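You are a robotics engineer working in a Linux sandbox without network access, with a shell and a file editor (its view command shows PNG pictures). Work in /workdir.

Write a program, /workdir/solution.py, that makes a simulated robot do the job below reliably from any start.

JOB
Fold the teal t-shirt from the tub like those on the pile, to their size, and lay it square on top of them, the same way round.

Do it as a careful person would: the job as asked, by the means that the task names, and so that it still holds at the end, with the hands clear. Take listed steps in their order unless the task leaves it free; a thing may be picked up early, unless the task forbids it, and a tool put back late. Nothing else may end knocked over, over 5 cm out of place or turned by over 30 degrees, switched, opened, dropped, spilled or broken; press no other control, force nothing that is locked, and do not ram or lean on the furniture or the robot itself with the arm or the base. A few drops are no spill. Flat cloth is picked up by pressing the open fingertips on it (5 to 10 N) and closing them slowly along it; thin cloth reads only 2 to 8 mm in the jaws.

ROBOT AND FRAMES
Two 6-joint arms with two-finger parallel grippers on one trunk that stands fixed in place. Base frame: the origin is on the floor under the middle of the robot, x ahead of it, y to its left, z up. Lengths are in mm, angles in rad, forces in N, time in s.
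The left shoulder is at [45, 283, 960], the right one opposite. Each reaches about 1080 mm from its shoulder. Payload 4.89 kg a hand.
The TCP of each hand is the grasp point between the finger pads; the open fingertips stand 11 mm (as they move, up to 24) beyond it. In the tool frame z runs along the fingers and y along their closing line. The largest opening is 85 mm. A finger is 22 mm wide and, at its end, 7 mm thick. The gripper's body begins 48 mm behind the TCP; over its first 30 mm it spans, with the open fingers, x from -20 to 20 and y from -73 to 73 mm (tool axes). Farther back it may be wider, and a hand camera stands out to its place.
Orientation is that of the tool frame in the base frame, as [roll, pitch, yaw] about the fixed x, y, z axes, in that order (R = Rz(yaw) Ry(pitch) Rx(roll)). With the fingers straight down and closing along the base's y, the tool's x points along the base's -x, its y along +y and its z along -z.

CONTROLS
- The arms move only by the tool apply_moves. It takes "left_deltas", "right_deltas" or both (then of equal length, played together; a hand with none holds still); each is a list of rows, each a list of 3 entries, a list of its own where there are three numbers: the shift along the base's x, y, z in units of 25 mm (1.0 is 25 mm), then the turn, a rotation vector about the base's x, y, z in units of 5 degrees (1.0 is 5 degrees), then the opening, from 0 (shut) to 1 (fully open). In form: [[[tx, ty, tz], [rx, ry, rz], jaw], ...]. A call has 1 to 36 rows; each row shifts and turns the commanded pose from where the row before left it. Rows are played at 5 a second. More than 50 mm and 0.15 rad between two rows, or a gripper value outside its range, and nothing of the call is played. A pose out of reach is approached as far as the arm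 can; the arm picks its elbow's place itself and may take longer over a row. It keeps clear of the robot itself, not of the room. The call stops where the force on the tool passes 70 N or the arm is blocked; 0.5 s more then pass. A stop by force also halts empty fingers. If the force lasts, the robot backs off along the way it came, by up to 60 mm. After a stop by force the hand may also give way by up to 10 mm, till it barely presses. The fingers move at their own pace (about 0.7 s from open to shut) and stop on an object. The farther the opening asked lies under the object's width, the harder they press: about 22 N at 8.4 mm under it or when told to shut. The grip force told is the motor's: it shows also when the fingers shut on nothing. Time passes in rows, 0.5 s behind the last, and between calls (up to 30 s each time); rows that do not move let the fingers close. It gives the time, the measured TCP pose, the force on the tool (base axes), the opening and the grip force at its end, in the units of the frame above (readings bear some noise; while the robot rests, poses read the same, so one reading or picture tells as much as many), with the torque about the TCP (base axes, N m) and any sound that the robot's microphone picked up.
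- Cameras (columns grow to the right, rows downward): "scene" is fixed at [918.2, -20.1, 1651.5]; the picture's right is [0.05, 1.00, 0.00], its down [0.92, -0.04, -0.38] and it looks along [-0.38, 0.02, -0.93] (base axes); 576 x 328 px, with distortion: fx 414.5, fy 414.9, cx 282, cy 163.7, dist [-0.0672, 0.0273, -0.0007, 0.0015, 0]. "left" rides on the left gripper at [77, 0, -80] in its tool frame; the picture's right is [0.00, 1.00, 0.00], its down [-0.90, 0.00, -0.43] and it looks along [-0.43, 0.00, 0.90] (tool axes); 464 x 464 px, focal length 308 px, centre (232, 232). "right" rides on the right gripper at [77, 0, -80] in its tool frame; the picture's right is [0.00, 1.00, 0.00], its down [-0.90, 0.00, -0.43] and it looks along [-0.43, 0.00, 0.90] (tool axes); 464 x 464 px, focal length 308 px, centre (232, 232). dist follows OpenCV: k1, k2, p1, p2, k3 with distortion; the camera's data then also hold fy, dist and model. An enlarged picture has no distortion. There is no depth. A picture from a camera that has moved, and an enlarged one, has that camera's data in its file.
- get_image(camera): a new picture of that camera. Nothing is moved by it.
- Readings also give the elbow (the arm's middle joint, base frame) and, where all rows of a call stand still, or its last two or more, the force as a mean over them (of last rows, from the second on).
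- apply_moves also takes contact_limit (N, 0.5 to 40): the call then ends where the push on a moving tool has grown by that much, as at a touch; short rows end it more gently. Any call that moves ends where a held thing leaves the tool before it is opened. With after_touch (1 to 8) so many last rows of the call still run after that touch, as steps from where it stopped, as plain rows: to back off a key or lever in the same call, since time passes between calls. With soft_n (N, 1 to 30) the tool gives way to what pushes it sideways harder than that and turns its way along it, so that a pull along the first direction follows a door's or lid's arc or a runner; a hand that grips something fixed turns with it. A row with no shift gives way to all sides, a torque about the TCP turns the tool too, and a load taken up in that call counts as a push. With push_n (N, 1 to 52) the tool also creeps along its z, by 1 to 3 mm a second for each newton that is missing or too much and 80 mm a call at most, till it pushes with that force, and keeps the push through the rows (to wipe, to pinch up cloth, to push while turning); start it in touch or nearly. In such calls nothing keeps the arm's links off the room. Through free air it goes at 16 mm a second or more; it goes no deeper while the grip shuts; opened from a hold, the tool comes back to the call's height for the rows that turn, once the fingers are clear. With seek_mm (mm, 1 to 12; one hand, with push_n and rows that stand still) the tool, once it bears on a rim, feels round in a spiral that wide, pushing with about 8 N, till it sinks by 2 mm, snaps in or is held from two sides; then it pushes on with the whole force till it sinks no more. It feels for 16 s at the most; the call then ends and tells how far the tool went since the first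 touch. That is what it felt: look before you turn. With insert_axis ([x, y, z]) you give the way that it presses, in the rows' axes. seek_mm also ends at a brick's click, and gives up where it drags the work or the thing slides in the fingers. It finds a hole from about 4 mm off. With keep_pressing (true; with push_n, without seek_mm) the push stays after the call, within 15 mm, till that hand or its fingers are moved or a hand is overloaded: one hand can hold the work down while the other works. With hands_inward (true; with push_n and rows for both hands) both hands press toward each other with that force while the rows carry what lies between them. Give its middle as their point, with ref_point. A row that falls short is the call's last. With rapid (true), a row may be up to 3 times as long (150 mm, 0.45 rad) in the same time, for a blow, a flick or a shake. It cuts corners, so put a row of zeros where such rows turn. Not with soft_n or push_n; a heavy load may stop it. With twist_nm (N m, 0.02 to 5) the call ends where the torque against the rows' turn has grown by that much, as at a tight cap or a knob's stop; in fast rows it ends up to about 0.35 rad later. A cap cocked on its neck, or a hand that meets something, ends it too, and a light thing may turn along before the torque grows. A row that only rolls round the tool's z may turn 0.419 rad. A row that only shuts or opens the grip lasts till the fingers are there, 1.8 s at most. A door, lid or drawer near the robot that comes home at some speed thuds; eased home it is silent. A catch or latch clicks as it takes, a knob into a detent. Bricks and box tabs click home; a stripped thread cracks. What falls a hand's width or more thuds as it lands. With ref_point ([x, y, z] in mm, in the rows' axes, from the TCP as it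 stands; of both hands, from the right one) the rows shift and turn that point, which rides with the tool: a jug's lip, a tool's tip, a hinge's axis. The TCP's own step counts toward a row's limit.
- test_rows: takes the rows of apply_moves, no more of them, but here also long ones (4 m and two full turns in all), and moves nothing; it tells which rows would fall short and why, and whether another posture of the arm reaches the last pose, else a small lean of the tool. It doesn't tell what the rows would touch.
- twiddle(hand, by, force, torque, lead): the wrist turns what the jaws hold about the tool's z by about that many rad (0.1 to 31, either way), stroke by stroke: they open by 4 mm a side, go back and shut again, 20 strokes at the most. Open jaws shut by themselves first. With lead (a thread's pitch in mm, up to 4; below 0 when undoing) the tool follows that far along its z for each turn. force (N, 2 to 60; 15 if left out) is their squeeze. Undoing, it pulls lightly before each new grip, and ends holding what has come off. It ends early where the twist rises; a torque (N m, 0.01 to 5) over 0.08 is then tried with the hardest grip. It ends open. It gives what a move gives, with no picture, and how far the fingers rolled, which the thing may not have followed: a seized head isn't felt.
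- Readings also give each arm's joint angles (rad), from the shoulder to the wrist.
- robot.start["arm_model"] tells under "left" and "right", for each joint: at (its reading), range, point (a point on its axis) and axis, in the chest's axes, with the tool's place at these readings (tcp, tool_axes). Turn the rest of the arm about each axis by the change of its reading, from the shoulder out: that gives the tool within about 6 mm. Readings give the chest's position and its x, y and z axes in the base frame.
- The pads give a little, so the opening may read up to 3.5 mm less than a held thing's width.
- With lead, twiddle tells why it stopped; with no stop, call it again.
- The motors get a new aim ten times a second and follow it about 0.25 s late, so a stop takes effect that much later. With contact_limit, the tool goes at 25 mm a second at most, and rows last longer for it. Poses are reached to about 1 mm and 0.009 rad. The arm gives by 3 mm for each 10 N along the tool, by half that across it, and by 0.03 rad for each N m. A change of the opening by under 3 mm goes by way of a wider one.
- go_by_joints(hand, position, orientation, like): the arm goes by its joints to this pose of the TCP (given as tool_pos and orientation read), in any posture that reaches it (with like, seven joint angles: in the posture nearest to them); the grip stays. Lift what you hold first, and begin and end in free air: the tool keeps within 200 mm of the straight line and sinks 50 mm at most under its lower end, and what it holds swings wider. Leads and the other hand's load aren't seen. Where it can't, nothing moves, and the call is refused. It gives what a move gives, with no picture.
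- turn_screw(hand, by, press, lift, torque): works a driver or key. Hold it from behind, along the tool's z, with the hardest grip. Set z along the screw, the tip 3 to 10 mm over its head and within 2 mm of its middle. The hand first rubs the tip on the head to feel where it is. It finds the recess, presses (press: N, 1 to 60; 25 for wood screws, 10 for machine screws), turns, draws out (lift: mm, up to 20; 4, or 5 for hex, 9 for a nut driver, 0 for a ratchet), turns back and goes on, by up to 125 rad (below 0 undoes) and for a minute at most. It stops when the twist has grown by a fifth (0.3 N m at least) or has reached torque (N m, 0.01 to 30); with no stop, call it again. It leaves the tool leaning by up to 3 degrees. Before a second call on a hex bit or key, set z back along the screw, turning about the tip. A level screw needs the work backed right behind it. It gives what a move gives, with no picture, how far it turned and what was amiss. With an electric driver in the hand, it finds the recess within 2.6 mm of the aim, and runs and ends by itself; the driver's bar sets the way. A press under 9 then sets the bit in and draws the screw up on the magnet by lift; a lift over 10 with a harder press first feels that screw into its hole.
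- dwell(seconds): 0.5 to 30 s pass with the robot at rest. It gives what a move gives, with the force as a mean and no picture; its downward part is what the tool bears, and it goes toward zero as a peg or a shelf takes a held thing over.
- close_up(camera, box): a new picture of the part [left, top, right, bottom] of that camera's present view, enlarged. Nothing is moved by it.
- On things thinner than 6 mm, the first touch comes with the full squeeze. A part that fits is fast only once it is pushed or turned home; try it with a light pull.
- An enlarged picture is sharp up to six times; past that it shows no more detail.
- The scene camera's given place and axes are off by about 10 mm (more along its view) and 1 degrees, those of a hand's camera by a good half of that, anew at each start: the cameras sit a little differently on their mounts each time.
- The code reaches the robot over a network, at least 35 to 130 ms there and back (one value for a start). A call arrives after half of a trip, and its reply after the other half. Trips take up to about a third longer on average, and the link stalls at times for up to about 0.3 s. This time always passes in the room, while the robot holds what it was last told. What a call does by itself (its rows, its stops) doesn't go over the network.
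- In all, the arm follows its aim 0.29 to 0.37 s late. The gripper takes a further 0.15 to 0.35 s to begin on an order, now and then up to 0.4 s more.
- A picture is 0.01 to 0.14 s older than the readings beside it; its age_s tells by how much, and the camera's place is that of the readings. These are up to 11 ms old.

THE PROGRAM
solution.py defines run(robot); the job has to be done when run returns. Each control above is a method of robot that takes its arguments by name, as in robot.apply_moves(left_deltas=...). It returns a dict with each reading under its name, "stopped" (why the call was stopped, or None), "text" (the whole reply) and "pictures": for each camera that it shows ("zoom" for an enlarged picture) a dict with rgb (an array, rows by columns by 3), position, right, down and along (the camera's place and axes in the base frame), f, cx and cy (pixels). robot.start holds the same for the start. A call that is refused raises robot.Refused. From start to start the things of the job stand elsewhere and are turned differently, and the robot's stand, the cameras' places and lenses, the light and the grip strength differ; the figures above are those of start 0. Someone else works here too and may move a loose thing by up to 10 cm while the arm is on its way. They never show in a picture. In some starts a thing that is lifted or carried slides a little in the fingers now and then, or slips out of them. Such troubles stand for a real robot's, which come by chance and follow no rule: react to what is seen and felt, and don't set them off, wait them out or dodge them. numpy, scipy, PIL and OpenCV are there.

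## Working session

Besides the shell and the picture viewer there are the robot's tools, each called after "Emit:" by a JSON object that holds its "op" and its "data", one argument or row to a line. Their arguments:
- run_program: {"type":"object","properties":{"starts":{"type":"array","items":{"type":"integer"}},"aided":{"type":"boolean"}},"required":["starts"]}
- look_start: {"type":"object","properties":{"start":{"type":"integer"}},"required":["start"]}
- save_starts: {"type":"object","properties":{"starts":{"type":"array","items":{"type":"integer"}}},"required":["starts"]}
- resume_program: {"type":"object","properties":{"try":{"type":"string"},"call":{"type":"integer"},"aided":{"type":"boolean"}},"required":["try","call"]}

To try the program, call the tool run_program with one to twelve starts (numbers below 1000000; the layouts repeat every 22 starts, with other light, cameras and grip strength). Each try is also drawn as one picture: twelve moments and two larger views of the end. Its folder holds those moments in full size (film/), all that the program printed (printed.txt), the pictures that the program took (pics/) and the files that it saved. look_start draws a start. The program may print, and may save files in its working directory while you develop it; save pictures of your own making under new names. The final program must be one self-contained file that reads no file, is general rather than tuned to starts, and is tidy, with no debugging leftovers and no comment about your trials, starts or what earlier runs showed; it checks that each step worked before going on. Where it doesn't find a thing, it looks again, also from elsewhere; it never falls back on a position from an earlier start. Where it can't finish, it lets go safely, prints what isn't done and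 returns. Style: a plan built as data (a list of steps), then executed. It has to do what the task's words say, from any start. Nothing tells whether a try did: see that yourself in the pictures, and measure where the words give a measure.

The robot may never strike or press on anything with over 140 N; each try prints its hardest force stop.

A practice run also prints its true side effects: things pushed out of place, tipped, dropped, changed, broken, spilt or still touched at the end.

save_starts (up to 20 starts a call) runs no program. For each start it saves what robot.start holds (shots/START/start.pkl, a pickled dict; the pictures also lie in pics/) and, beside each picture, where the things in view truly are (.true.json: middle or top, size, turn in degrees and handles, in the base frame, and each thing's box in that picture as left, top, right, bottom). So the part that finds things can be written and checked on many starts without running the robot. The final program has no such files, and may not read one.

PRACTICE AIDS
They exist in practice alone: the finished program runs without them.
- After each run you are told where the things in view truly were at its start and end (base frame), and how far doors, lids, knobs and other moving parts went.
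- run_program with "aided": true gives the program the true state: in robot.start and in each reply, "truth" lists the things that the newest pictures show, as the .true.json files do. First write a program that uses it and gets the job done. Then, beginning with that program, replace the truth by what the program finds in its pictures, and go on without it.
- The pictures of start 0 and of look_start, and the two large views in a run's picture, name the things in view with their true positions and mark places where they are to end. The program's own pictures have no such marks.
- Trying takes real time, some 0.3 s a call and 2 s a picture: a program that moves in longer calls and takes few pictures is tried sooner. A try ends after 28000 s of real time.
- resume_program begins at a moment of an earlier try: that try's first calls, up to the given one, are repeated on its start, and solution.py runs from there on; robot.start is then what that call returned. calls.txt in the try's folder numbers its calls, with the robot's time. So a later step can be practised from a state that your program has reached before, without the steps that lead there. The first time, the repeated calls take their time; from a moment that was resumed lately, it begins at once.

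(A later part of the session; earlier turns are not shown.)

Emit:
{"op": "run_program", "data": {
  "starts": [0,1,2,3,4,5,6,7,8,9,10]
}}

```text
start 0: the program ran to its end; ended at 6 s after 6 calls; force stops 0; side effects: none; picture: runs/005_start0/film.png
truly, at the start (base frame, mm): teal t-shirt middle [806.0, 35.0, 777.0], its own corners (two of the hem, then the upper outer ends) [[820.0, -47.0, 742.0], [780.0, 31.0, 741.0], [896.0, 85.0, 741.0], [750.0, -40.0, 742.0]], the middle of its top edge [847.0, 134.0, 742.0], 16% lying open; washing tub middle [479.0, 142.0, 775.0], turned 24.0 degrees
truly, at the end (base frame, mm): teal t-shirt middle [806.0, 35.0, 777.0], its own corners (two of the hem, then the upper outer ends) [[820.0, -47.0, 742.0], [780.0, 31.0, 741.0], [896.0, 85.0, 741.0], [750.0, -40.0, 742.0]], the middle of its top edge [847.0, 134.0, 742.0], 16% lying open
off left 94.72048352917129 t: 2.1
left_tool_pos: [596.2, 175.3, 1308.8]
left_orientation: [3.14, -0.293, 3.141]
left_force: [-0.9, 0.3, 0.8]
left_torque: [0.03, -0.03, -0.02]
left_width: 85.1
left_grasp_force: 0.2
left_joint angles: [0.178, 0.7, 0.0, 0.061, 0.471, 1.522, 0.171]
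left_elbow: [329.6, 365.7, 1288.9]
left hand out of reach, approached as far as the arm can: row 5 (row 5: joint 3 at its end (1 is at the shoulder); short by 9.0 mm and 0.017 rad)
right_tool_pos: [510.3, -231.9, 1117.6]
right_orientation: [3.142, 0.0, -3.141]
right_force: [0.8, 0.2, -0.7]
right_torque: [0.02, -0.02, -0.02]
right_width: 85.4
righ
off left 315.88000886412544 t: 3.1
left_tool_pos: [596.5, 196.3, 1313.2]
left_orientation: [3.141, -0.302, -3.141]
left_force: [0.3, 0.6, 0.7]
left_torque: [-0.04, 0.01, 0.01]
left_width: 85.1
left_grasp_force: 0.0
left_joint angles: [0.145, 0.712, 0.0, 0.019, 0.431, 1.529, 0.14]
left_elbow: [333.4, 373.6, 1283.3]
left hand out of reach, approached as far as the arm can: row 1 (row 1: joint 3 at its end (1 is at the shoulder); short by 21.0 mm and 0.017 rad)
right_tool_pos: [510.2, -231.6, 1117.6]
right_orientation: [3.142, 0.0, -3.141]
right_force: [-0.1, 0.2, 0.4]
right_torque: [-0.02, -0.02, 0.0]
right_width: 85.4
rig
off left 269.37574129828386 t: 5.9
left_tool_pos: [536.4, 585.7, 1362.8]
left_orientation: [-3.136, -0.378, -3.14]
left_force: [-0.3, -0.2, 0.5]
left_torque: [0.0, -0.01, 0.01]
left_width: 85.1
left_grasp_force: 0.0
left_joint angles: [-0.517, 0.62, 0.0, 0.019, 0.302, 1.749, -0.483]
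left_elbow: [278.6, 533.3, 1304.9]
left hand out of reach, approached as far as the arm can: row 10 (row 10: joint 3 at its end (1 is at the shoulder); short by 47.0 mm and 0.017 rad)
right_tool_pos: [510.3, -231.5, 1117.6]
right_orientation: [3.142, 0.0, -3.141]
right_force: [0.6, 0.4, 0.3]
right_torque: [-0.02, 0.03, 0.0]
right_width: 85.4

start 1: the program ran to its end; ended at 6 s after 6 calls; force stops 0; side effects: none; picture: runs/005_start1/film.png
truly, at the start (base frame, mm): teal t-shirt middle [772.0, 19.0, 777.0], its own corners (two of the hem, then the upper outer ends) [[745.0, -59.0, 742.0], [747.0, 28.0, 741.0], [875.0, 20.0, 741.0], [687.0, -21.0, 742.0]], the middle of its top edge [855.0, 87.0, 742.0], 16% lying open; washing tub middle [442.0, 89.0, 775.0], turned 10.0 degrees
truly, at the end (base frame, mm): teal t-shirt middle [772.0, 19.0, 777.0], its own corners (two of the hem, then the upper outer ends) [[745.0, -59.0, 742.0], [747.0, 28.0, 741.0], [875.0, 20.0, 741.0], [687.0, -21.0, 742.0]], the middle of its top edge [855.0, 87.0, 742.0], 16% lying open
off left 102.78691550970876 t: 2.3
left_tool_pos: [599.5, 164.9, 1298.3]
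left_orientation: [-3.14, -0.311, -3.141]
left_force: [-0.3, -0.1, 0.2]
left_torque: [-0.01, 0.02, -0.02]
left_width: 85.4
left_grasp_force: 0.0
left_joint angles: [0.19, 0.717, 0.0, 0.063, 0.475, 1.511, 0.182]
left_elbow: [332.3, 360.8, 1279.8]
left hand out of reach, approached as far as the arm can: row 7 (row 7: joint 3 at its end (1 is at the shoulder); short by 22.0 mm and 0.035 rad)
right_tool_pos: [616.5, -247.4, 1030.8]
right_orientation: [-3.141, 0.0, -3.141]
right_force: [0.0, 0.0, 0.2]
right_torque: [-0.05, 0.0, -0.03]
right_width: 85.0

off left 306.3432715108984 t: 3.5
left_tool_pos: [597.8, 207.0, 1310.6]
left_orientation: [-3.142, -0.321, -3.141]
left_force: [0.6, -0.2, -0.1]
left_torque: [0.03, -0.04, -0.01]
left_width: 85.4
left_grasp_force: 0.0
left_joint angles: [0.126, 0.695, 0.0, 0.063, 0.438, 1.531, 0.12]
left_elbow: [330.4, 379.6, 1284.2]
left hand out of reach, approached as far as the arm can: row 2 (row 2: joint 3 at its end (1 is at the shoulder); short by 43.0 mm and 0.017 rad)
right_tool_pos: [616.3, -247.7, 1030.9]
right_orientation: [-3.141, 0.0, -3.141]
right_force: [0.2, 0.6, 0.1]
right_torque: [0.05, -0.02, 0.02]
right_width: 85.0
off left 283.1162658696953 t: 6.3
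left_tool_pos: [541.7, 572.8, 1360.3]
left_orientation: [-3.138, -0.384, -3.138]
left_force: [-0.8, 0.3, 0.1]
left_torque: [0.04, 0.02, 0.01]
left_width: 85.4
left_grasp_force: 0.0
left_joint angles: [-0.49, 0.606, 0.0, 0.059, 0.319, 1.744, -0.457]
left_elbow: [277.7, 525.0, 1310.8]
left hand out of reach, approached as far as the arm can: row 9 (row 9: joint 3 at its end (1 is at the shoulder); short by 22.0 mm and 0.0 rad)
right_tool_pos: [616.5, -247.4, 1030.8]
right_orientation: [-3.141, 0.0, -3.141]
right_force: [-0.3, 0.2, 0.0]
right_torque: [0.02, 0.01, -0.01]
right_width: 85.0
r

start 2: the program ran to its end; ended at 6 s after 6 calls; force stops 0; side effects: none; picture: runs/005_start2/film.png
truly, at the start (base frame, mm): teal t-shirt middle [765.0, -29.0, 777.0], its own corners (two of the hem, then the upper outer ends) [[775.0, -112.0, 742.0], [739.0, -32.0, 741.0], [857.0, 16.0, 741.0], [705.0, -102.0, 742.0]], the middle of its top edge [810.0, 67.0, 742.0], 16% lying open; washing tub middle [480.0, 41.0, 775.0], turned 8.0 degrees
truly, at the end (base frame, mm): teal t-shirt middle [765.0, -29.0, 777.0], its own corners (two of the hem, then the upper outer ends) [[775.0, -112.0, 742.0], [739.0, -32.0, 741.0], [857.0, 16.0, 741.0], [705.0, -102.0, 742.0]], the middle of its top edge [810.0, 67.0, 742.0], 16% lying open; washing tub middle [480.0, 41.0, 775.0], turned 8.0 degrees
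off left 90.72072530574252 t: 1.9
left_tool_pos: [581.6, 152.5, 1311.2]
left_orientation: [-3.14, -0.3, 3.141]
left_force: [-0.2, 0.9, 0.0]
left_torque: [-0.02, 0.01, -0.01]
left_width: 85.3
left_grasp_force: 0.1
left_joint angles: [0.216, 0.681, 0.0, 0.091, 0.478, 1.506, 0.206]
left_elbow: [319.4, 356.5, 1288.6]
left hand out of reach, approached as far as the arm can: row 5 (row 5: joint 3 at its end (1 is at the shoulder); short by 5.0 mm and 0.0 rad)
right_tool_pos: [565.7, -235.4, 1049.3]
right_orientation: [-3.142, 0.0, 3.141]
right_force: [0.1, 1.2, 1.3]
right_torque: [-0.03, 0.01, -0.01]
right_width: 85.0
right_
off left 290.4545747617001 t: 3.2
left_tool_pos: [584.1, 219.9, 1324.8]
left_orientation: [-3.137, -0.326, 3.14]
left_force: [0.5, -0.5, -0.7]
left_torque: [0.03, 0.02, 0.05]
left_width: 85.3
left_grasp_force: 0.0
left_joint angles: [0.106, 0.668, 0.0, 0.059, 0.403, 1.532, 0.099]
left_elbow: [320.5, 384.9, 1293.0]
left hand out of reach, approached as far as the arm can: row 2 (row 2: joint 3 at its end (1 is at the shoulder); short by 23.0 mm and 0.017 rad)
right_tool_pos: [566.0, -235.2, 1049.3]
right_orientation: [-3.142, 0.0, 3.141]
right_force: [0.7, 0.0, 0.5]
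right_torque: [0.02, 0.02, 0.04]
right_width: 85.0
righ
off left 287.5612108751805 t: 5.9
left_tool_pos: [534.0, 566.3, 1367.6]
left_orientation: [3.14, -0.38, -3.138]
left_force: [0.3, -0.5, 1.0]
left_torque: [0.05, -0.01, 0.02]
left_width: 85.3
left_grasp_force: 0.1
left_joint angles: [-0.487, 0.576, 0.0, 0.087, 0.323, 1.745, -0.454]
left_elbow: [268.2, 521.8, 1318.2]
left hand out of reach, approached as far as the arm can: row 9 (row 9: joint 3 at its end (1 is at the shoulder); short by 31.0 mm and 0.0 rad)
right_tool_pos: [565.6, -235.6, 1049.4]
right_orientation: [-3.142, 0.0, 3.141]
right_force: [-1.0, -0.2, 1.0]
right_torque: [-0.01, 0.0, -0.02]
right_width: 85.0
ri

start 3: the program ran to its end; ended at 6 s after 6 calls; force stops 0; side effects: none; picture: runs/005_start3/film.png
truly, at the start (base frame, mm): teal t-shirt middle [660.0, -15.0, 777.0], its own corners (two of the hem, then the upper outer ends) [[635.0, -94.0, 741.0], [635.0, -6.0, 741.0], [763.0, -12.0, 741.0], [575.0, -56.0, 742.0]], the middle of its top edge [741.0, 54.0, 742.0], 16% lying open; washing tub middle [415.0, 16.0, 775.0], turned 7.0 degrees
truly, at the end (base frame, mm): teal t-shirt middle [660.0, -15.0, 777.0], its own corners (two of the hem, then the upper outer ends) [[635.0, -94.0, 741.0], [635.0, -6.0, 741.0], [763.0, -12.0, 741.0], [575.0, -56.0, 742.0]], the middle of its top edge [741.0, 54.0, 742.0], 16% lying open
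off left 108.1383373277027 t: 2.1
left_tool_pos: [609.5, 158.3, 1292.6]
left_orientation: [-3.138, -0.291, 3.14]
left_force: [0.1, 0.2, -0.5]
left_torque: [0.03, 0.0, 0.0]
left_width: 84.9
left_grasp_force: 0.0
left_joint angles: [0.197, 0.744, 0.0, 0.031, 0.489, 1.511, 0.188]
left_elbow: [342.7, 354.5, 1272.7]
left hand out of reach, approached as far as the arm can: row 6 (row 6: joint 3 at its end (1 is at the shoulder); short by 26.0 mm and 0.035 rad)
right_tool_pos: [523.9, -364.9, 1084.6]
right_orientation: [3.141, 0.0, -3.141]
right_force: [0.2, -0.3, -0.2]
right_torque: [-0.02, 0.02, -0.01]
right_width: 85.5
rig
off left 290.4646966500404 t: 3.6
left_tool_pos: [606.1, 223.8, 1310.3]
left_orientation: [-3.138, -0.314, 3.14]
left_force: [0.2, 0.2, 0.7]
left_torque: [0.02, -0.01, -0.04]
left_width: 84.9
left_grasp_force: 0.0
left_joint angles: [0.098, 0.714, 0.0, 0.023, 0.424, 1.538, 0.093]
left_elbow: [333.9, 386.5, 1280.6]
left hand out of reach, approached as far as the arm can: row 2 (row 2: joint 3 at its end (1 is at the shoulder); short by 22.0 mm and 0.017 rad)
right_tool_pos: [523.8, -364.6, 1084.7]
right_orientation: [3.141, 0.0, -3.141]
right_force: [-0.2, 0.2, 0.3]
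right_torque: [-0.01, 0.0, 0.01]
right_width: 85.5
rig
off left 290.28982069648947 t: 6.3
left_tool_pos: [546.8, 566.5, 1358.7]
left_orientation: [-3.14, -0.375, -3.14]
left_force: [-0.3, -0.3, 0.6]
left_torque: [0.03, 0.04, -0.01]
left_width: 84.9
left_grasp_force: 0.0
left_joint angles: [-0.478, 0.597, 0.0, 0.079, 0.339, 1.738, -0.447]
left_elbow: [276.4, 525.2, 1311.2]
left hand out of reach, approached as far as the arm can: row 9 (row 9: joint 3 at its end (1 is at the shoulder); short by 33.0 mm and 0.017 rad)
right_tool_pos: [523.7, -364.5, 1084.7]
right_orientation: [3.141, 0.0, -3.141]
right_force: [-0.5, -0.6, 0.4]
right_torque: [0.0, 0.01, -0.02]
right_width: 85.5

start 4: the program ran to its end; ended at 6 s after 6 calls; force stops 0; side effects: none; picture: runs/005_start4/film.png
truly, at the start (base frame, mm): teal t-shirt middle [729.0, 123.0, 777.0], its own corners (two of the hem, then the upper outer ends) [[740.0, 41.0, 742.0], [703.0, 121.0, 741.0], [821.0, 170.0, 741.0], [670.0, 50.0, 742.0]], the middle of its top edge [773.0, 221.0, 742.0], 16% lying open; washing tub middle [439.0, 174.0, 775.0], turned -2.0 degrees
truly, at the end (base frame, mm): teal t-shirt middle [729.0, 123.0, 777.0], its own corners (two of the hem, then the upper outer ends) [[740.0, 41.0, 742.0], [703.0, 121.0, 741.0], [821.0, 170.0, 741.0], [670.0, 50.0, 742.0]], the middle of its top edge [773.0, 221.0, 742.0], 16% lying open
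off left 107.73954705677941 t: 2.3
left_tool_pos: [599.6, 211.3, 1311.4]
left_orientation: [-3.142, -0.316, 3.14]
left_force: [0.4, -0.3, -0.1]
left_torque: [-0.04, -0.01, -0.03]
left_width: 85.2
left_grasp_force: 0.1
left_joint angles: [0.12, 0.698, 0.0, 0.051, 0.436, 1.534, 0.113]
left_elbow: [332.9, 381.9, 1283.1]
left hand out of reach, approached as far as the arm can: row 7 (row 7: joint 3 at its end (1 is at the shoulder); short by 18.0 mm and 0.017 rad)
right_tool_pos: [643.6, -183.8, 1023.2]
right_orientation: [-3.142, 0.0, -3.142]
right_force: [0.2, 0.0, 0.3]
right_torque: [-0.03, -0.02, 0.0]
right_width: 85.4

off left 260.41766453142156 t: 3.6
left_tool_pos: [597.0, 252.0, 1320.6]
left_orientation: [-3.138, -0.33, 3.139]
left_force: [0.1, 0.0, 0.1]
left_torque: [0.02, 0.02, 0.0]
left_width: 85.2
left_grasp_force: 0.1
left_joint angles: [0.054, 0.67, 0.0, 0.072, 0.414, 1.55, 0.049]
left_elbow: [322.7, 401.1, 1290.4]
left hand out of reach, approached as far as the arm can: row 2 (row 2: joint 3 at its end (1 is at the shoulder); short by 44.0 mm and 0.017 rad)
right_tool_pos: [643.6, -184.0, 1023.2]
right_orientation: [-3.142, 0.0, -3.142]
right_force: [-0.4, -0.7, -0.7]
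right_torque: [0.01, 0.05, 0.02]
right_width: 85.4
right
off left 284.97154243888986 t: 6.2
left_tool_pos: [542.7, 571.0, 1360.7]
left_orientation: [3.138, -0.382, -3.136]
left_force: [-0.5, -0.5, 0.5]
left_torque: [0.02, -0.05, -0.01]
left_width: 85.2
left_grasp_force: 0.0
left_joint angles: [-0.485, 0.611, 0.0, 0.047, 0.316, 1.747, -0.45]
left_elbow: [277.7, 527.6, 1308.6]
left hand out of reach, approached as far as the arm can: row 8 (row 8: joint 3 at its end (1 is at the shoulder); short by 22.0 mm and 0.0 rad)
right_tool_pos: [643.4, -183.7, 1023.5]
right_orientation: [-3.142, 0.0, -3.142]
right_force: [0.1, 0.2, 0.1]
right_torque: [0.01, 0.0, -0.03]
right_width: 85.4
r

start 5: the program ran to its end; ended at 6 s after 6 calls; force stops 0; side effects: none; picture: runs/005_start5/film.png
truly, at the start (base frame, mm): teal t-shirt middle [775.0, 190.0, 777.0], its own corners (two of the hem, then the upper outer ends) [[735.0, 118.0, 742.0], [753.0, 204.0, 741.0], [877.0, 173.0, 741.0], [684.0, 167.0, 742.0]], the middle of its top edge [869.0, 242.0, 742.0], 16% lying open; washing tub middle [487.0, 320.0, 775.0], turned 17.0 degrees
truly, at the end (base frame, mm): teal t-shirt middle [775.0, 190.0, 777.0], its own corners (two of the hem, then the upper outer ends) [[735.0, 118.0, 742.0], [753.0, 204.0, 741.0], [877.0, 173.0, 741.0], [684.0, 167.0, 742.0]], the middle of its top edge [869.0, 242.0, 742.0], 16% lying open
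off left 97.61157718221742 t: 2.5
left_tool_pos: [573.5, 213.1, 1330.4]
left_orientation: [3.14, -0.33, -3.138]
left_force: [0.4, 0.1, -0.5]
left_torque: [0.03, 0.04, -0.03]
left_width: 85.2
left_grasp_force: 0.0
left_joint angles: [0.12, 0.67, 0.0, 0.035, 0.377, 1.532, 0.119]
left_elbow: [322.6, 382.1, 1292.1]
left hand out of reach, approached as far as the arm can: row 8 (row 8: joint 3 at its end (1 is at the shoulder); short by 15.0 mm and 0.017 rad)
right_tool_pos: [540.4, -149.9, 1117.7]
right_orientation: [-3.141, 0.0, -3.141]
right_force: [-0.5, 0.3, -0.3]
right_torque: [-0.01, -0.02, -0.03]
right_width: 85.1
r
off left 275.9973550597903 t: 3.6
left_tool_pos: [575.3, 233.3, 1333.4]
left_orientation: [3.14, -0.333, -3.138]
left_force: [-0.2, -0.5, -0.5]
left_torque: [-0.01, 0.0, 0.02]
left_width: 85.2
left_grasp_force: 0.0
left_joint angles: [0.087, 0.66, 0.0, 0.044, 0.372, 1.543, 0.087]
left_elbow: [317.2, 391.6, 1297.6]
left hand out of reach, approached as far as the arm can: row 1 (row 1: joint 3 at its end (1 is at the shoulder); short by 21.0 mm and 0.017 rad)
right_tool_pos: [540.2, -149.7, 1117.8]
right_orientation: [-3.141, 0.0, -3.141]
right_force: [-0.3, -0.6, -0.1]
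right_torque: [-0.02, 0.0, -0.06]
right_width: 85.1
off left 295.5202361937334 t: 6.2
left_tool_pos: [536.0, 558.6, 1366.5]
left_orientation: [-3.14, -0.384, 3.14]
left_force: [-0.1, -1.1, -0.8]
left_torque: [0.05, -0.02, -0.03]
left_width: 85.2
left_grasp_force: 0.1
left_joint angles: [-0.473, 0.576, 0.0, 0.091, 0.321, 1.74, -0.445]
left_elbow: [267.6, 522.2, 1318.8]
left hand out of reach, approached as far as the arm can: row 8 (row 8: joint 3 at its end (1 is at the shoulder); short by 34.0 mm and 0.0 rad)
right_tool_pos: [540.3, -149.6, 1117.8]
right_orientation: [-3.141, 0.0, -3.141]
right_force: [-0.1, -0.3, 0.3]
right_torque: [0.01, -0.02, -0.02]
right_width: 85.

start 6: the program ran to its end; ended at 6 s after 6 calls; force stops 0; side effects: none; picture: runs/005_start6/film.png
truly, at the start (base frame, mm): teal t-shirt middle [704.0, 50.0, 777.0], its own corners (two of the hem, then the upper outer ends) [[682.0, -30.0, 742.0], [679.0, 58.0, 741.0], [806.0, 57.0, 741.0], [621.0, 5.0, 742.0]], the middle of its top edge [782.0, 122.0, 742.0], 16% lying open; washing tub middle [405.0, 116.0, 775.0], turned 19.0 degrees
truly, at the end (base frame, mm): teal t-shirt middle [704.0, 50.0, 777.0], its own corners (two of the hem, then the upper outer ends) [[682.0, -30.0, 742.0], [679.0, 58.0, 741.0], [806.0, 57.0, 741.0], [621.0, 5.0, 742.0]], the middle of its top edge [782.0, 122.0, 742.0], 16% lying open
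off left 103.71817584203845 t: 2.0
left_tool_pos: [608.9, 170.9, 1298.8]
left_orientation: [3.14, -0.283, -3.14]
left_force: [-0.6, -0.4, 0.3]
left_torque: [-0.02, -0.02, -0.01]
left_width: 85.3
left_grasp_force: 0.1
left_joint angles: [0.182, 0.724, 0.0, 0.051, 0.494, 1.522, 0.176]
left_elbow: [336.5, 362.1, 1278.2]
left hand out of reach, approached as far as the arm can: row 5 (row 5: joint 3 at its end (1 is at the shoulder); short by 18.0 mm and 0.017 rad)
right_tool_pos: [646.7, -326.7, 1045.6]
right_orientation: [3.142, 0.0, -3.14]
right_force: [0.2, -0.9, -0.2]
right_torque: [-0.02, -0.02, -0.02]
right_width: 85.
off left 290.3859672918097 t: 3.3
left_tool_pos: [605.1, 223.0, 1313.0]
left_orientation: [-3.135, -0.305, 3.14]
left_force: [0.6, -0.5, -0.3]
left_torque: [0.0, 0.02, -0.01]
left_width: 85.3
left_grasp_force: 0.1
left_joint angles: [0.098, 0.691, 0.0, 0.061, 0.449, 1.536, 0.093]
left_elbow: [327.0, 384.6, 1284.9]
left hand out of reach, approached as far as the arm can: row 2 (row 2: joint 3 at its end (1 is at the shoulder); short by 32.0 mm and 0.017 rad)
right_tool_pos: [646.9, -326.9, 1045.5]
right_orientation: [3.142, 0.0, -3.141]
right_force: [0.3, 0.5, -0.9]
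right_torque: [0.0, 0.0, 0.01]
right_width: 85.3
right
off left 288.06980056923703 t: 5.9
left_tool_pos: [545.4, 568.3, 1360.4]
left_orientation: [3.14, -0.371, -3.137]
left_force: [-0.1, -0.1, 0.0]
left_torque: [0.0, -0.02, -0.01]
left_width: 85.3
left_grasp_force: 0.1
left_joint angles: [-0.48, 0.593, 0.0, 0.08, 0.34, 1.738, -0.449]
left_elbow: [275.4, 525.7, 1310.2]
left hand out of reach, approached as far as the arm can: row 9 (row 9: joint 3 at its end (1 is at the shoulder); short by 32.0 mm and 0.017 rad)
right_tool_pos: [646.8, -326.7, 1045.6]
right_orientation: [3.142, 0.0, -3.14]
right_force: [0.8, 0.2, 0.0]
right_torque: [-0.04, 0.02, 0.02]
right_width: 85.3
righ

start 7: the program ran to its end; ended at 6 s after 6 calls; force stops 0; side effects: none; picture: runs/005_start7/film.png
truly, at the start (base frame, mm): teal t-shirt middle [866.0, 281.0, 777.0], its own corners (two of the hem, then the upper outer ends) [[836.0, 204.0, 742.0], [842.0, 291.0, 741.0], [969.0, 276.0, 741.0], [779.0, 246.0, 742.0]], the middle of its top edge [952.0, 344.0, 742.0], 16% lying open; washing tub middle [527.0, 326.0, 775.0], turned -27.0 degrees
truly, at the end (base frame, mm): teal t-shirt middle [866.0, 281.0, 777.0], its own corners (two of the hem, then the upper outer ends) [[836.0, 204.0, 742.0], [842.0, 291.0, 741.0], [969.0, 276.0, 741.0], [779.0, 246.0, 742.0]], the middle of its top edge [952.0, 344.0, 742.0], 16% lying open
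off left 109.21625336917583 t: 2.5
left_tool_pos: [594.9, 222.3, 1318.3]
left_orientation: [3.14, -0.318, 3.14]
left_force: [-0.1, 0.2, 0.3]
left_torque: [0.0, -0.01, 0.0]
left_width: 85.1
left_grasp_force: 0.0
left_joint angles: [0.103, 0.696, 0.0, 0.028, 0.408, 1.541, 0.096]
left_elbow: [330.8, 385.3, 1286.0]
left hand out of reach, approached as far as the arm can: row 8 (row 8: joint 3 at its end (1 is at the shoulder); short by 27.0 mm and 0.035 rad)
right_tool_pos: [559.6, -28.0, 1094.4]
right_orientation: [3.14, 0.0, 3.141]
right_force: [0.0, 0.2, 0.5]
right_torque: [0.0, -0.04, -0.02]
right_width: 85.4
right_gras
off left 259.7925903485317 t: 3.5
left_tool_pos: [593.7, 251.5, 1324.5]
left_orientation: [-3.14, -0.328, 3.138]
left_force: [0.1, 0.3, -0.9]
left_torque: [-0.02, -0.06, -0.02]
left_width: 85.1
left_grasp_force: 0.0
left_joint angles: [0.056, 0.688, 0.0, 0.023, 0.384, 1.552, 0.051]
left_elbow: [331.0, 396.2, 1290.5]
left hand out of reach, approached as far as the arm can: row 1 (row 1: joint 3 at its end (1 is at the shoulder); short by 10.0 mm and 0.0 rad)
right_tool_pos: [559.4, -27.8, 1094.5]
right_orientation: [3.14, 0.0, 3.141]
right_force: [-0.8, -0.3, -1.0]
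right_torque: [-0.02, -0.01, 0.0]
right_width: 85.4
rig
off left 282.0361856216326 t: 6.0
left_tool_pos: [540.1, 573.4, 1362.2]
left_orientation: [-3.14, -0.382, -3.136]
left_force: [0.1, -0.6, 1.1]
left_torque: [0.02, -0.01, -0.03]
left_width: 85.1
left_grasp_force: 0.0
left_joint angles: [-0.494, 0.62, 0.0, 0.019, 0.298, 1.744, -0.459]
left_elbow: [279.4, 531.1, 1309.0]
left hand out of reach, approached as far as the arm can: row 8 (row 8: joint 3 at its end (1 is at the shoulder); short by 22.0 mm and 0.0 rad)
right_tool_pos: [559.5, -27.9, 1094.5]
right_orientation: [3.14, 0.0, 3.141]
right_force: [0.9, -0.2, -0.5]
right_torque: [0.01, 0.01, -0.02]
right_width: 85.4
rig

start 8: the program ran to its end; ended at 6 s after 6 calls; force stops 0; side effects: none; picture: runs/005_start8/film.png
truly, at the start (base frame, mm): teal t-shirt middle [702.0, 300.0, 777.0], its own corners (two of the hem, then the upper outer ends) [[685.0, 219.0, 742.0], [677.0, 307.0, 741.0], [805.0, 313.0, 741.0], [622.0, 252.0, 742.0]], the middle of its top edge [777.0, 376.0, 743.0], 16% lying open; washing tub middle [412.0, 339.0, 775.0], turned -22.0 degrees
truly, at the end (base frame, mm): teal t-shirt middle [702.0, 300.0, 777.0], its own corners (two of the hem, then the upper outer ends) [[685.0, 219.0, 742.0], [677.0, 307.0, 741.0], [805.0, 313.0, 741.0], [622.0, 252.0, 742.0]], the middle of its top edge [777.0, 376.0, 743.0], 16% lying open
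off left 121.88638151984006 t: 2.8
left_tool_pos: [591.0, 245.5, 1324.8]
left_orientation: [-3.138, -0.325, 3.138]
left_force: [-0.3, 0.2, 0.0]
left_torque: [0.0, 0.0, -0.06]
left_width: 85.1
left_grasp_force: 0.0
left_joint angles: [0.066, 0.654, 0.0, 0.089, 0.419, 1.548, 0.058]
left_elbow: [319.9, 396.7, 1295.2]
left hand out of reach, approached as far as the arm can: row 10 (row 10: joint 3 at its end (1 is at the shoulder); short by 36.0 mm and 0.035 rad)
right_tool_pos: [560.1, -26.0, 1038.6]
right_orientation: [-3.141, 0.002, 3.141]
right_force: [-0.3, -0.1, -0.2]
right_torque: [0.01, 0.04, 0.01]
right_width: 85.3
off left 252.97843781634828 t: 3.8
left_tool_pos: [591.0, 257.8, 1327.5]
left_orientation: [-3.137, -0.325, 3.138]
left_force: [-0.3, -0.1, 0.1]
left_torque: [0.01, -0.02, 0.04]
left_width: 85.1
left_grasp_force: 0.0
left_joint angles: [0.045, 0.644, 0.0, 0.098, 0.417, 1.553, 0.038]
left_elbow: [314.6, 398.6, 1300.2]
left hand out of reach, approached as far as the arm can: row 1 (row 1: joint 3 at its end (1 is at the shoulder); short by 31.0 mm and 0.017 rad)
right_tool_pos: [560.2, -25.8, 1038.5]
right_orientation: [-3.141, 0.0, 3.141]
right_force: [0.5, -0.2, 0.1]
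right_torque: [-0.02, 0.06, 0.0]
right_width: 85.3
ri
off left 313.01452042996345 t: 6.0
left_tool_pos: [546.5, 542.8, 1362.0]
left_orientation: [-3.14, -0.38, -3.142]
left_force: [-1.2, -0.5, 0.1]
left_torque: [0.03, -0.03, 0.01]
left_width: 85.1
left_grasp_force: 0.0
left_joint angles: [-0.44, 0.6, 0.0, 0.059, 0.311, 1.728, -0.412]
left_elbow: [279.6, 516.7, 1316.8]
left hand out of reach, approached as far as the arm can: row 7 (row 7: joint 3 at its end (1 is at the shoulder); short by 11.0 mm and 0.0 rad)
right_tool_pos: [560.0, -25.9, 1038.7]
right_orientation: [-3.141, 0.002, 3.141]
right_force: [-0.8, -0.2, 0.3]
right_torque: [-0.01, 0.02, 0.01]
right_width: 85.3
ri

start 9: the program ran to its end; ended at 7 s after 6 calls; force stops 0; side effects: none; picture: runs/005_start9/film.png
truly, at the start (base frame, mm): teal t-shirt middle [869.0, 190.0, 777.0], its own corners (two of the hem, then the upper outer ends) [[890.0, 110.0, 741.0], [843.0, 184.0, 741.0], [954.0, 248.0, 741.0], [819.0, 110.0, 742.0]], the middle of its top edge [901.0, 292.0, 742.0], 16% lying open; washing tub middle [590.0, 314.0, 775.0], turned 17.0 degrees
truly, at the end (base frame, mm): teal t-shirt middle [869.0, 190.0, 777.0], its own corners (two of the hem, then the upper outer ends) [[890.0, 110.0, 741.0], [843.0, 184.0, 741.0], [954.0, 248.0, 741.0], [819.0, 110.0, 742.0]], the middle of its top edge [901.0, 292.0, 742.0], 16% lying open
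off left 100.80406737825619 t: 2.5
left_tool_pos: [593.1, 189.7, 1307.6]
left_orientation: [-3.14, -0.328, 3.14]
left_force: [0.3, 0.8, -0.2]
left_torque: [-0.02, -0.01, 0.02]
left_width: 85.2
left_grasp_force: 0.0
left_joint angles: [0.154, 0.7, 0.0, 0.063, 0.438, 1.52, 0.143]
left_elbow: [329.3, 368.6, 1286.2]
left hand out of reach, approached as far as the arm can: row 8 (row 8: joint 3 at its end (1 is at the shoulder); short by 17.0 mm and 0.017 rad)
right_tool_pos: [550.0, -109.2, 1050.1]
right_orientation: [3.142, 0.0, -3.142]
right_force: [1.3, -0.1, -0.3]
right_torque: [-0.02, -0.01, -0.02]
right_width: 85.2
ri
off left 283.43607744957234 t: 3.7
left_tool_pos: [591.5, 229.0, 1317.4]
left_orientation: [-3.14, -0.341, 3.14]
left_force: [-0.2, 0.8, -0.3]
left_torque: [-0.04, 0.03, -0.01]
left_width: 85.2
left_grasp_force: 0.1
left_joint angles: [0.093, 0.677, 0.0, 0.072, 0.41, 1.539, 0.084]
left_elbow: [321.4, 388.8, 1290.1]
left hand out of reach, approached as far as the arm can: row 2 (row 2: joint 3 at its end (1 is at the shoulder); short by 41.0 mm and 0.017 rad)
right_tool_pos: [549.7, -109.4, 1050.2]
right_orientation: [3.142, 0.0, -3.142]
right_force: [0.0, 0.2, 0.0]
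right_torque: [-0.01, -0.02, 0.02]
right_width: 85.2
ri
off left 284.2870732200111 t: 6.4
left_tool_pos: [539.9, 571.2, 1361.3]
left_orientation: [-3.142, -0.386, -3.14]
left_force: [-0.5, -0.2, 0.3]
left_torque: [0.02, -0.01, -0.05]
left_width: 85.2
left_grasp_force: 0.1
left_joint angles: [-0.489, 0.588, 0.0, 0.089, 0.332, 1.747, -0.456]
left_elbow: [268.7, 524.0, 1312.4]
left hand out of reach, approached as far as the arm can: row 9 (row 9: joint 3 at its end (1 is at the shoulder); short by 30.0 mm and 0.0 rad)
right_tool_pos: [549.8, -109.3, 1050.2]
right_orientation: [3.142, 0.0, -3.142]
right_force: [0.2, -1.5, -0.3]
right_torque: [-0.01, 0.0, 0.02]
right_width: 85.2

start 10: the program ran to its end; ended at 6 s after 6 calls; force stops 0; side effects: none; picture: runs/005_start10/film.png
truly, at the start (base frame, mm): teal t-shirt middle [796.0, 97.0, 777.0], its own corners (two of the hem, then the upper outer ends) [[812.0, 16.0, 742.0], [770.0, 92.0, 741.0], [884.0, 149.0, 741.0], [742.0, 20.0, 742.0]], the middle of its top edge [834.0, 197.0, 743.0], 16% lying open; washing tub middle [418.0, 186.0, 775.0], turned -17.0 degrees
truly, at the end (base frame, mm): teal t-shirt middle [796.0, 97.0, 777.0], its own corners (two of the hem, then the upper outer ends) [[812.0, 16.0, 742.0], [770.0, 92.0, 741.0], [884.0, 149.0, 741.0], [742.0, 20.0, 742.0]], the middle of its top edge [834.0, 197.0, 743.0], 16% lying open
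off left 114.76959527679787 t: 2.6
left_tool_pos: [610.7, 208.6, 1301.9]
left_orientation: [3.14, -0.314, 3.14]
left_force: [-0.4, -0.5, 0.0]
left_torque: [0.01, 0.02, -0.01]
left_width: 85.1
left_grasp_force: 0.0
left_joint angles: [0.122, 0.723, 0.0, 0.037, 0.449, 1.534, 0.115]
left_elbow: [335.7, 377.1, 1279.4]
left hand out of reach, approached as far as the arm can: row 8 (row 8: joint 3 at its end (1 is at the shoulder); short by 30.0 mm and 0.035 rad)
right_tool_pos: [546.5, -126.3, 1079.6]
right_orientation: [3.141, 0.0, -3.141]
right_force: [0.3, 0.2, -0.9]
right_torque: [-0.03, 0.01, -0.04]
right_width: 85.5
ri
off left 273.9877916988273 t: 3.7
left_tool_pos: [608.1, 241.1, 1310.7]
left_orientation: [3.14, -0.321, 3.14]
left_force: [0.2, -0.3, 0.0]
left_torque: [0.02, -0.04, 0.01]
left_width: 85.1
left_grasp_force: 0.2
left_joint angles: [0.072, 0.707, 0.0, 0.035, 0.422, 1.55, 0.068]
left_elbow: [336.1, 394.3, 1281.3]
left hand out of reach, approached as far as the arm can: row 1 (row 1: joint 3 at its end (1 is at the shoulder); short by 11.0 mm and 0.017 rad)
right_tool_pos: [546.1, -125.8, 1079.8]
right_orientation: [3.141, 0.0, -3.141]
right_force: [-0.9, 0.1, -0.3]
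right_torque: [-0.04, 0.02, 0.01]
right_width: 85.5
righ
off left 301.38805550320006 t: 6.3
left_tool_pos: [551.0, 556.0, 1357.6]
left_orientation: [-3.14, -0.377, -3.14]
left_force: [0.2, -0.3, 0.4]
left_torque: [0.03, -0.03, -0.02]
left_width: 85.1
left_grasp_force: 0.0
left_joint angles: [-0.459, 0.613, 0.0, 0.052, 0.323, 1.731, -0.429]
left_elbow: [283.0, 523.9, 1307.1]
left hand out of reach, approached as far as the arm can: row 8 (row 8: joint 3 at its end (1 is at the shoulder); short by 34.0 mm and 0.017 rad)
right_tool_pos: [546.2, -125.9, 1079.6]
right_orientation: [3.141, 0.0, -3.141]
right_force: [0.4, -0.1, -0.3]
right_torque: [0.06, -0.01, -0.01]
right_width: 85
```

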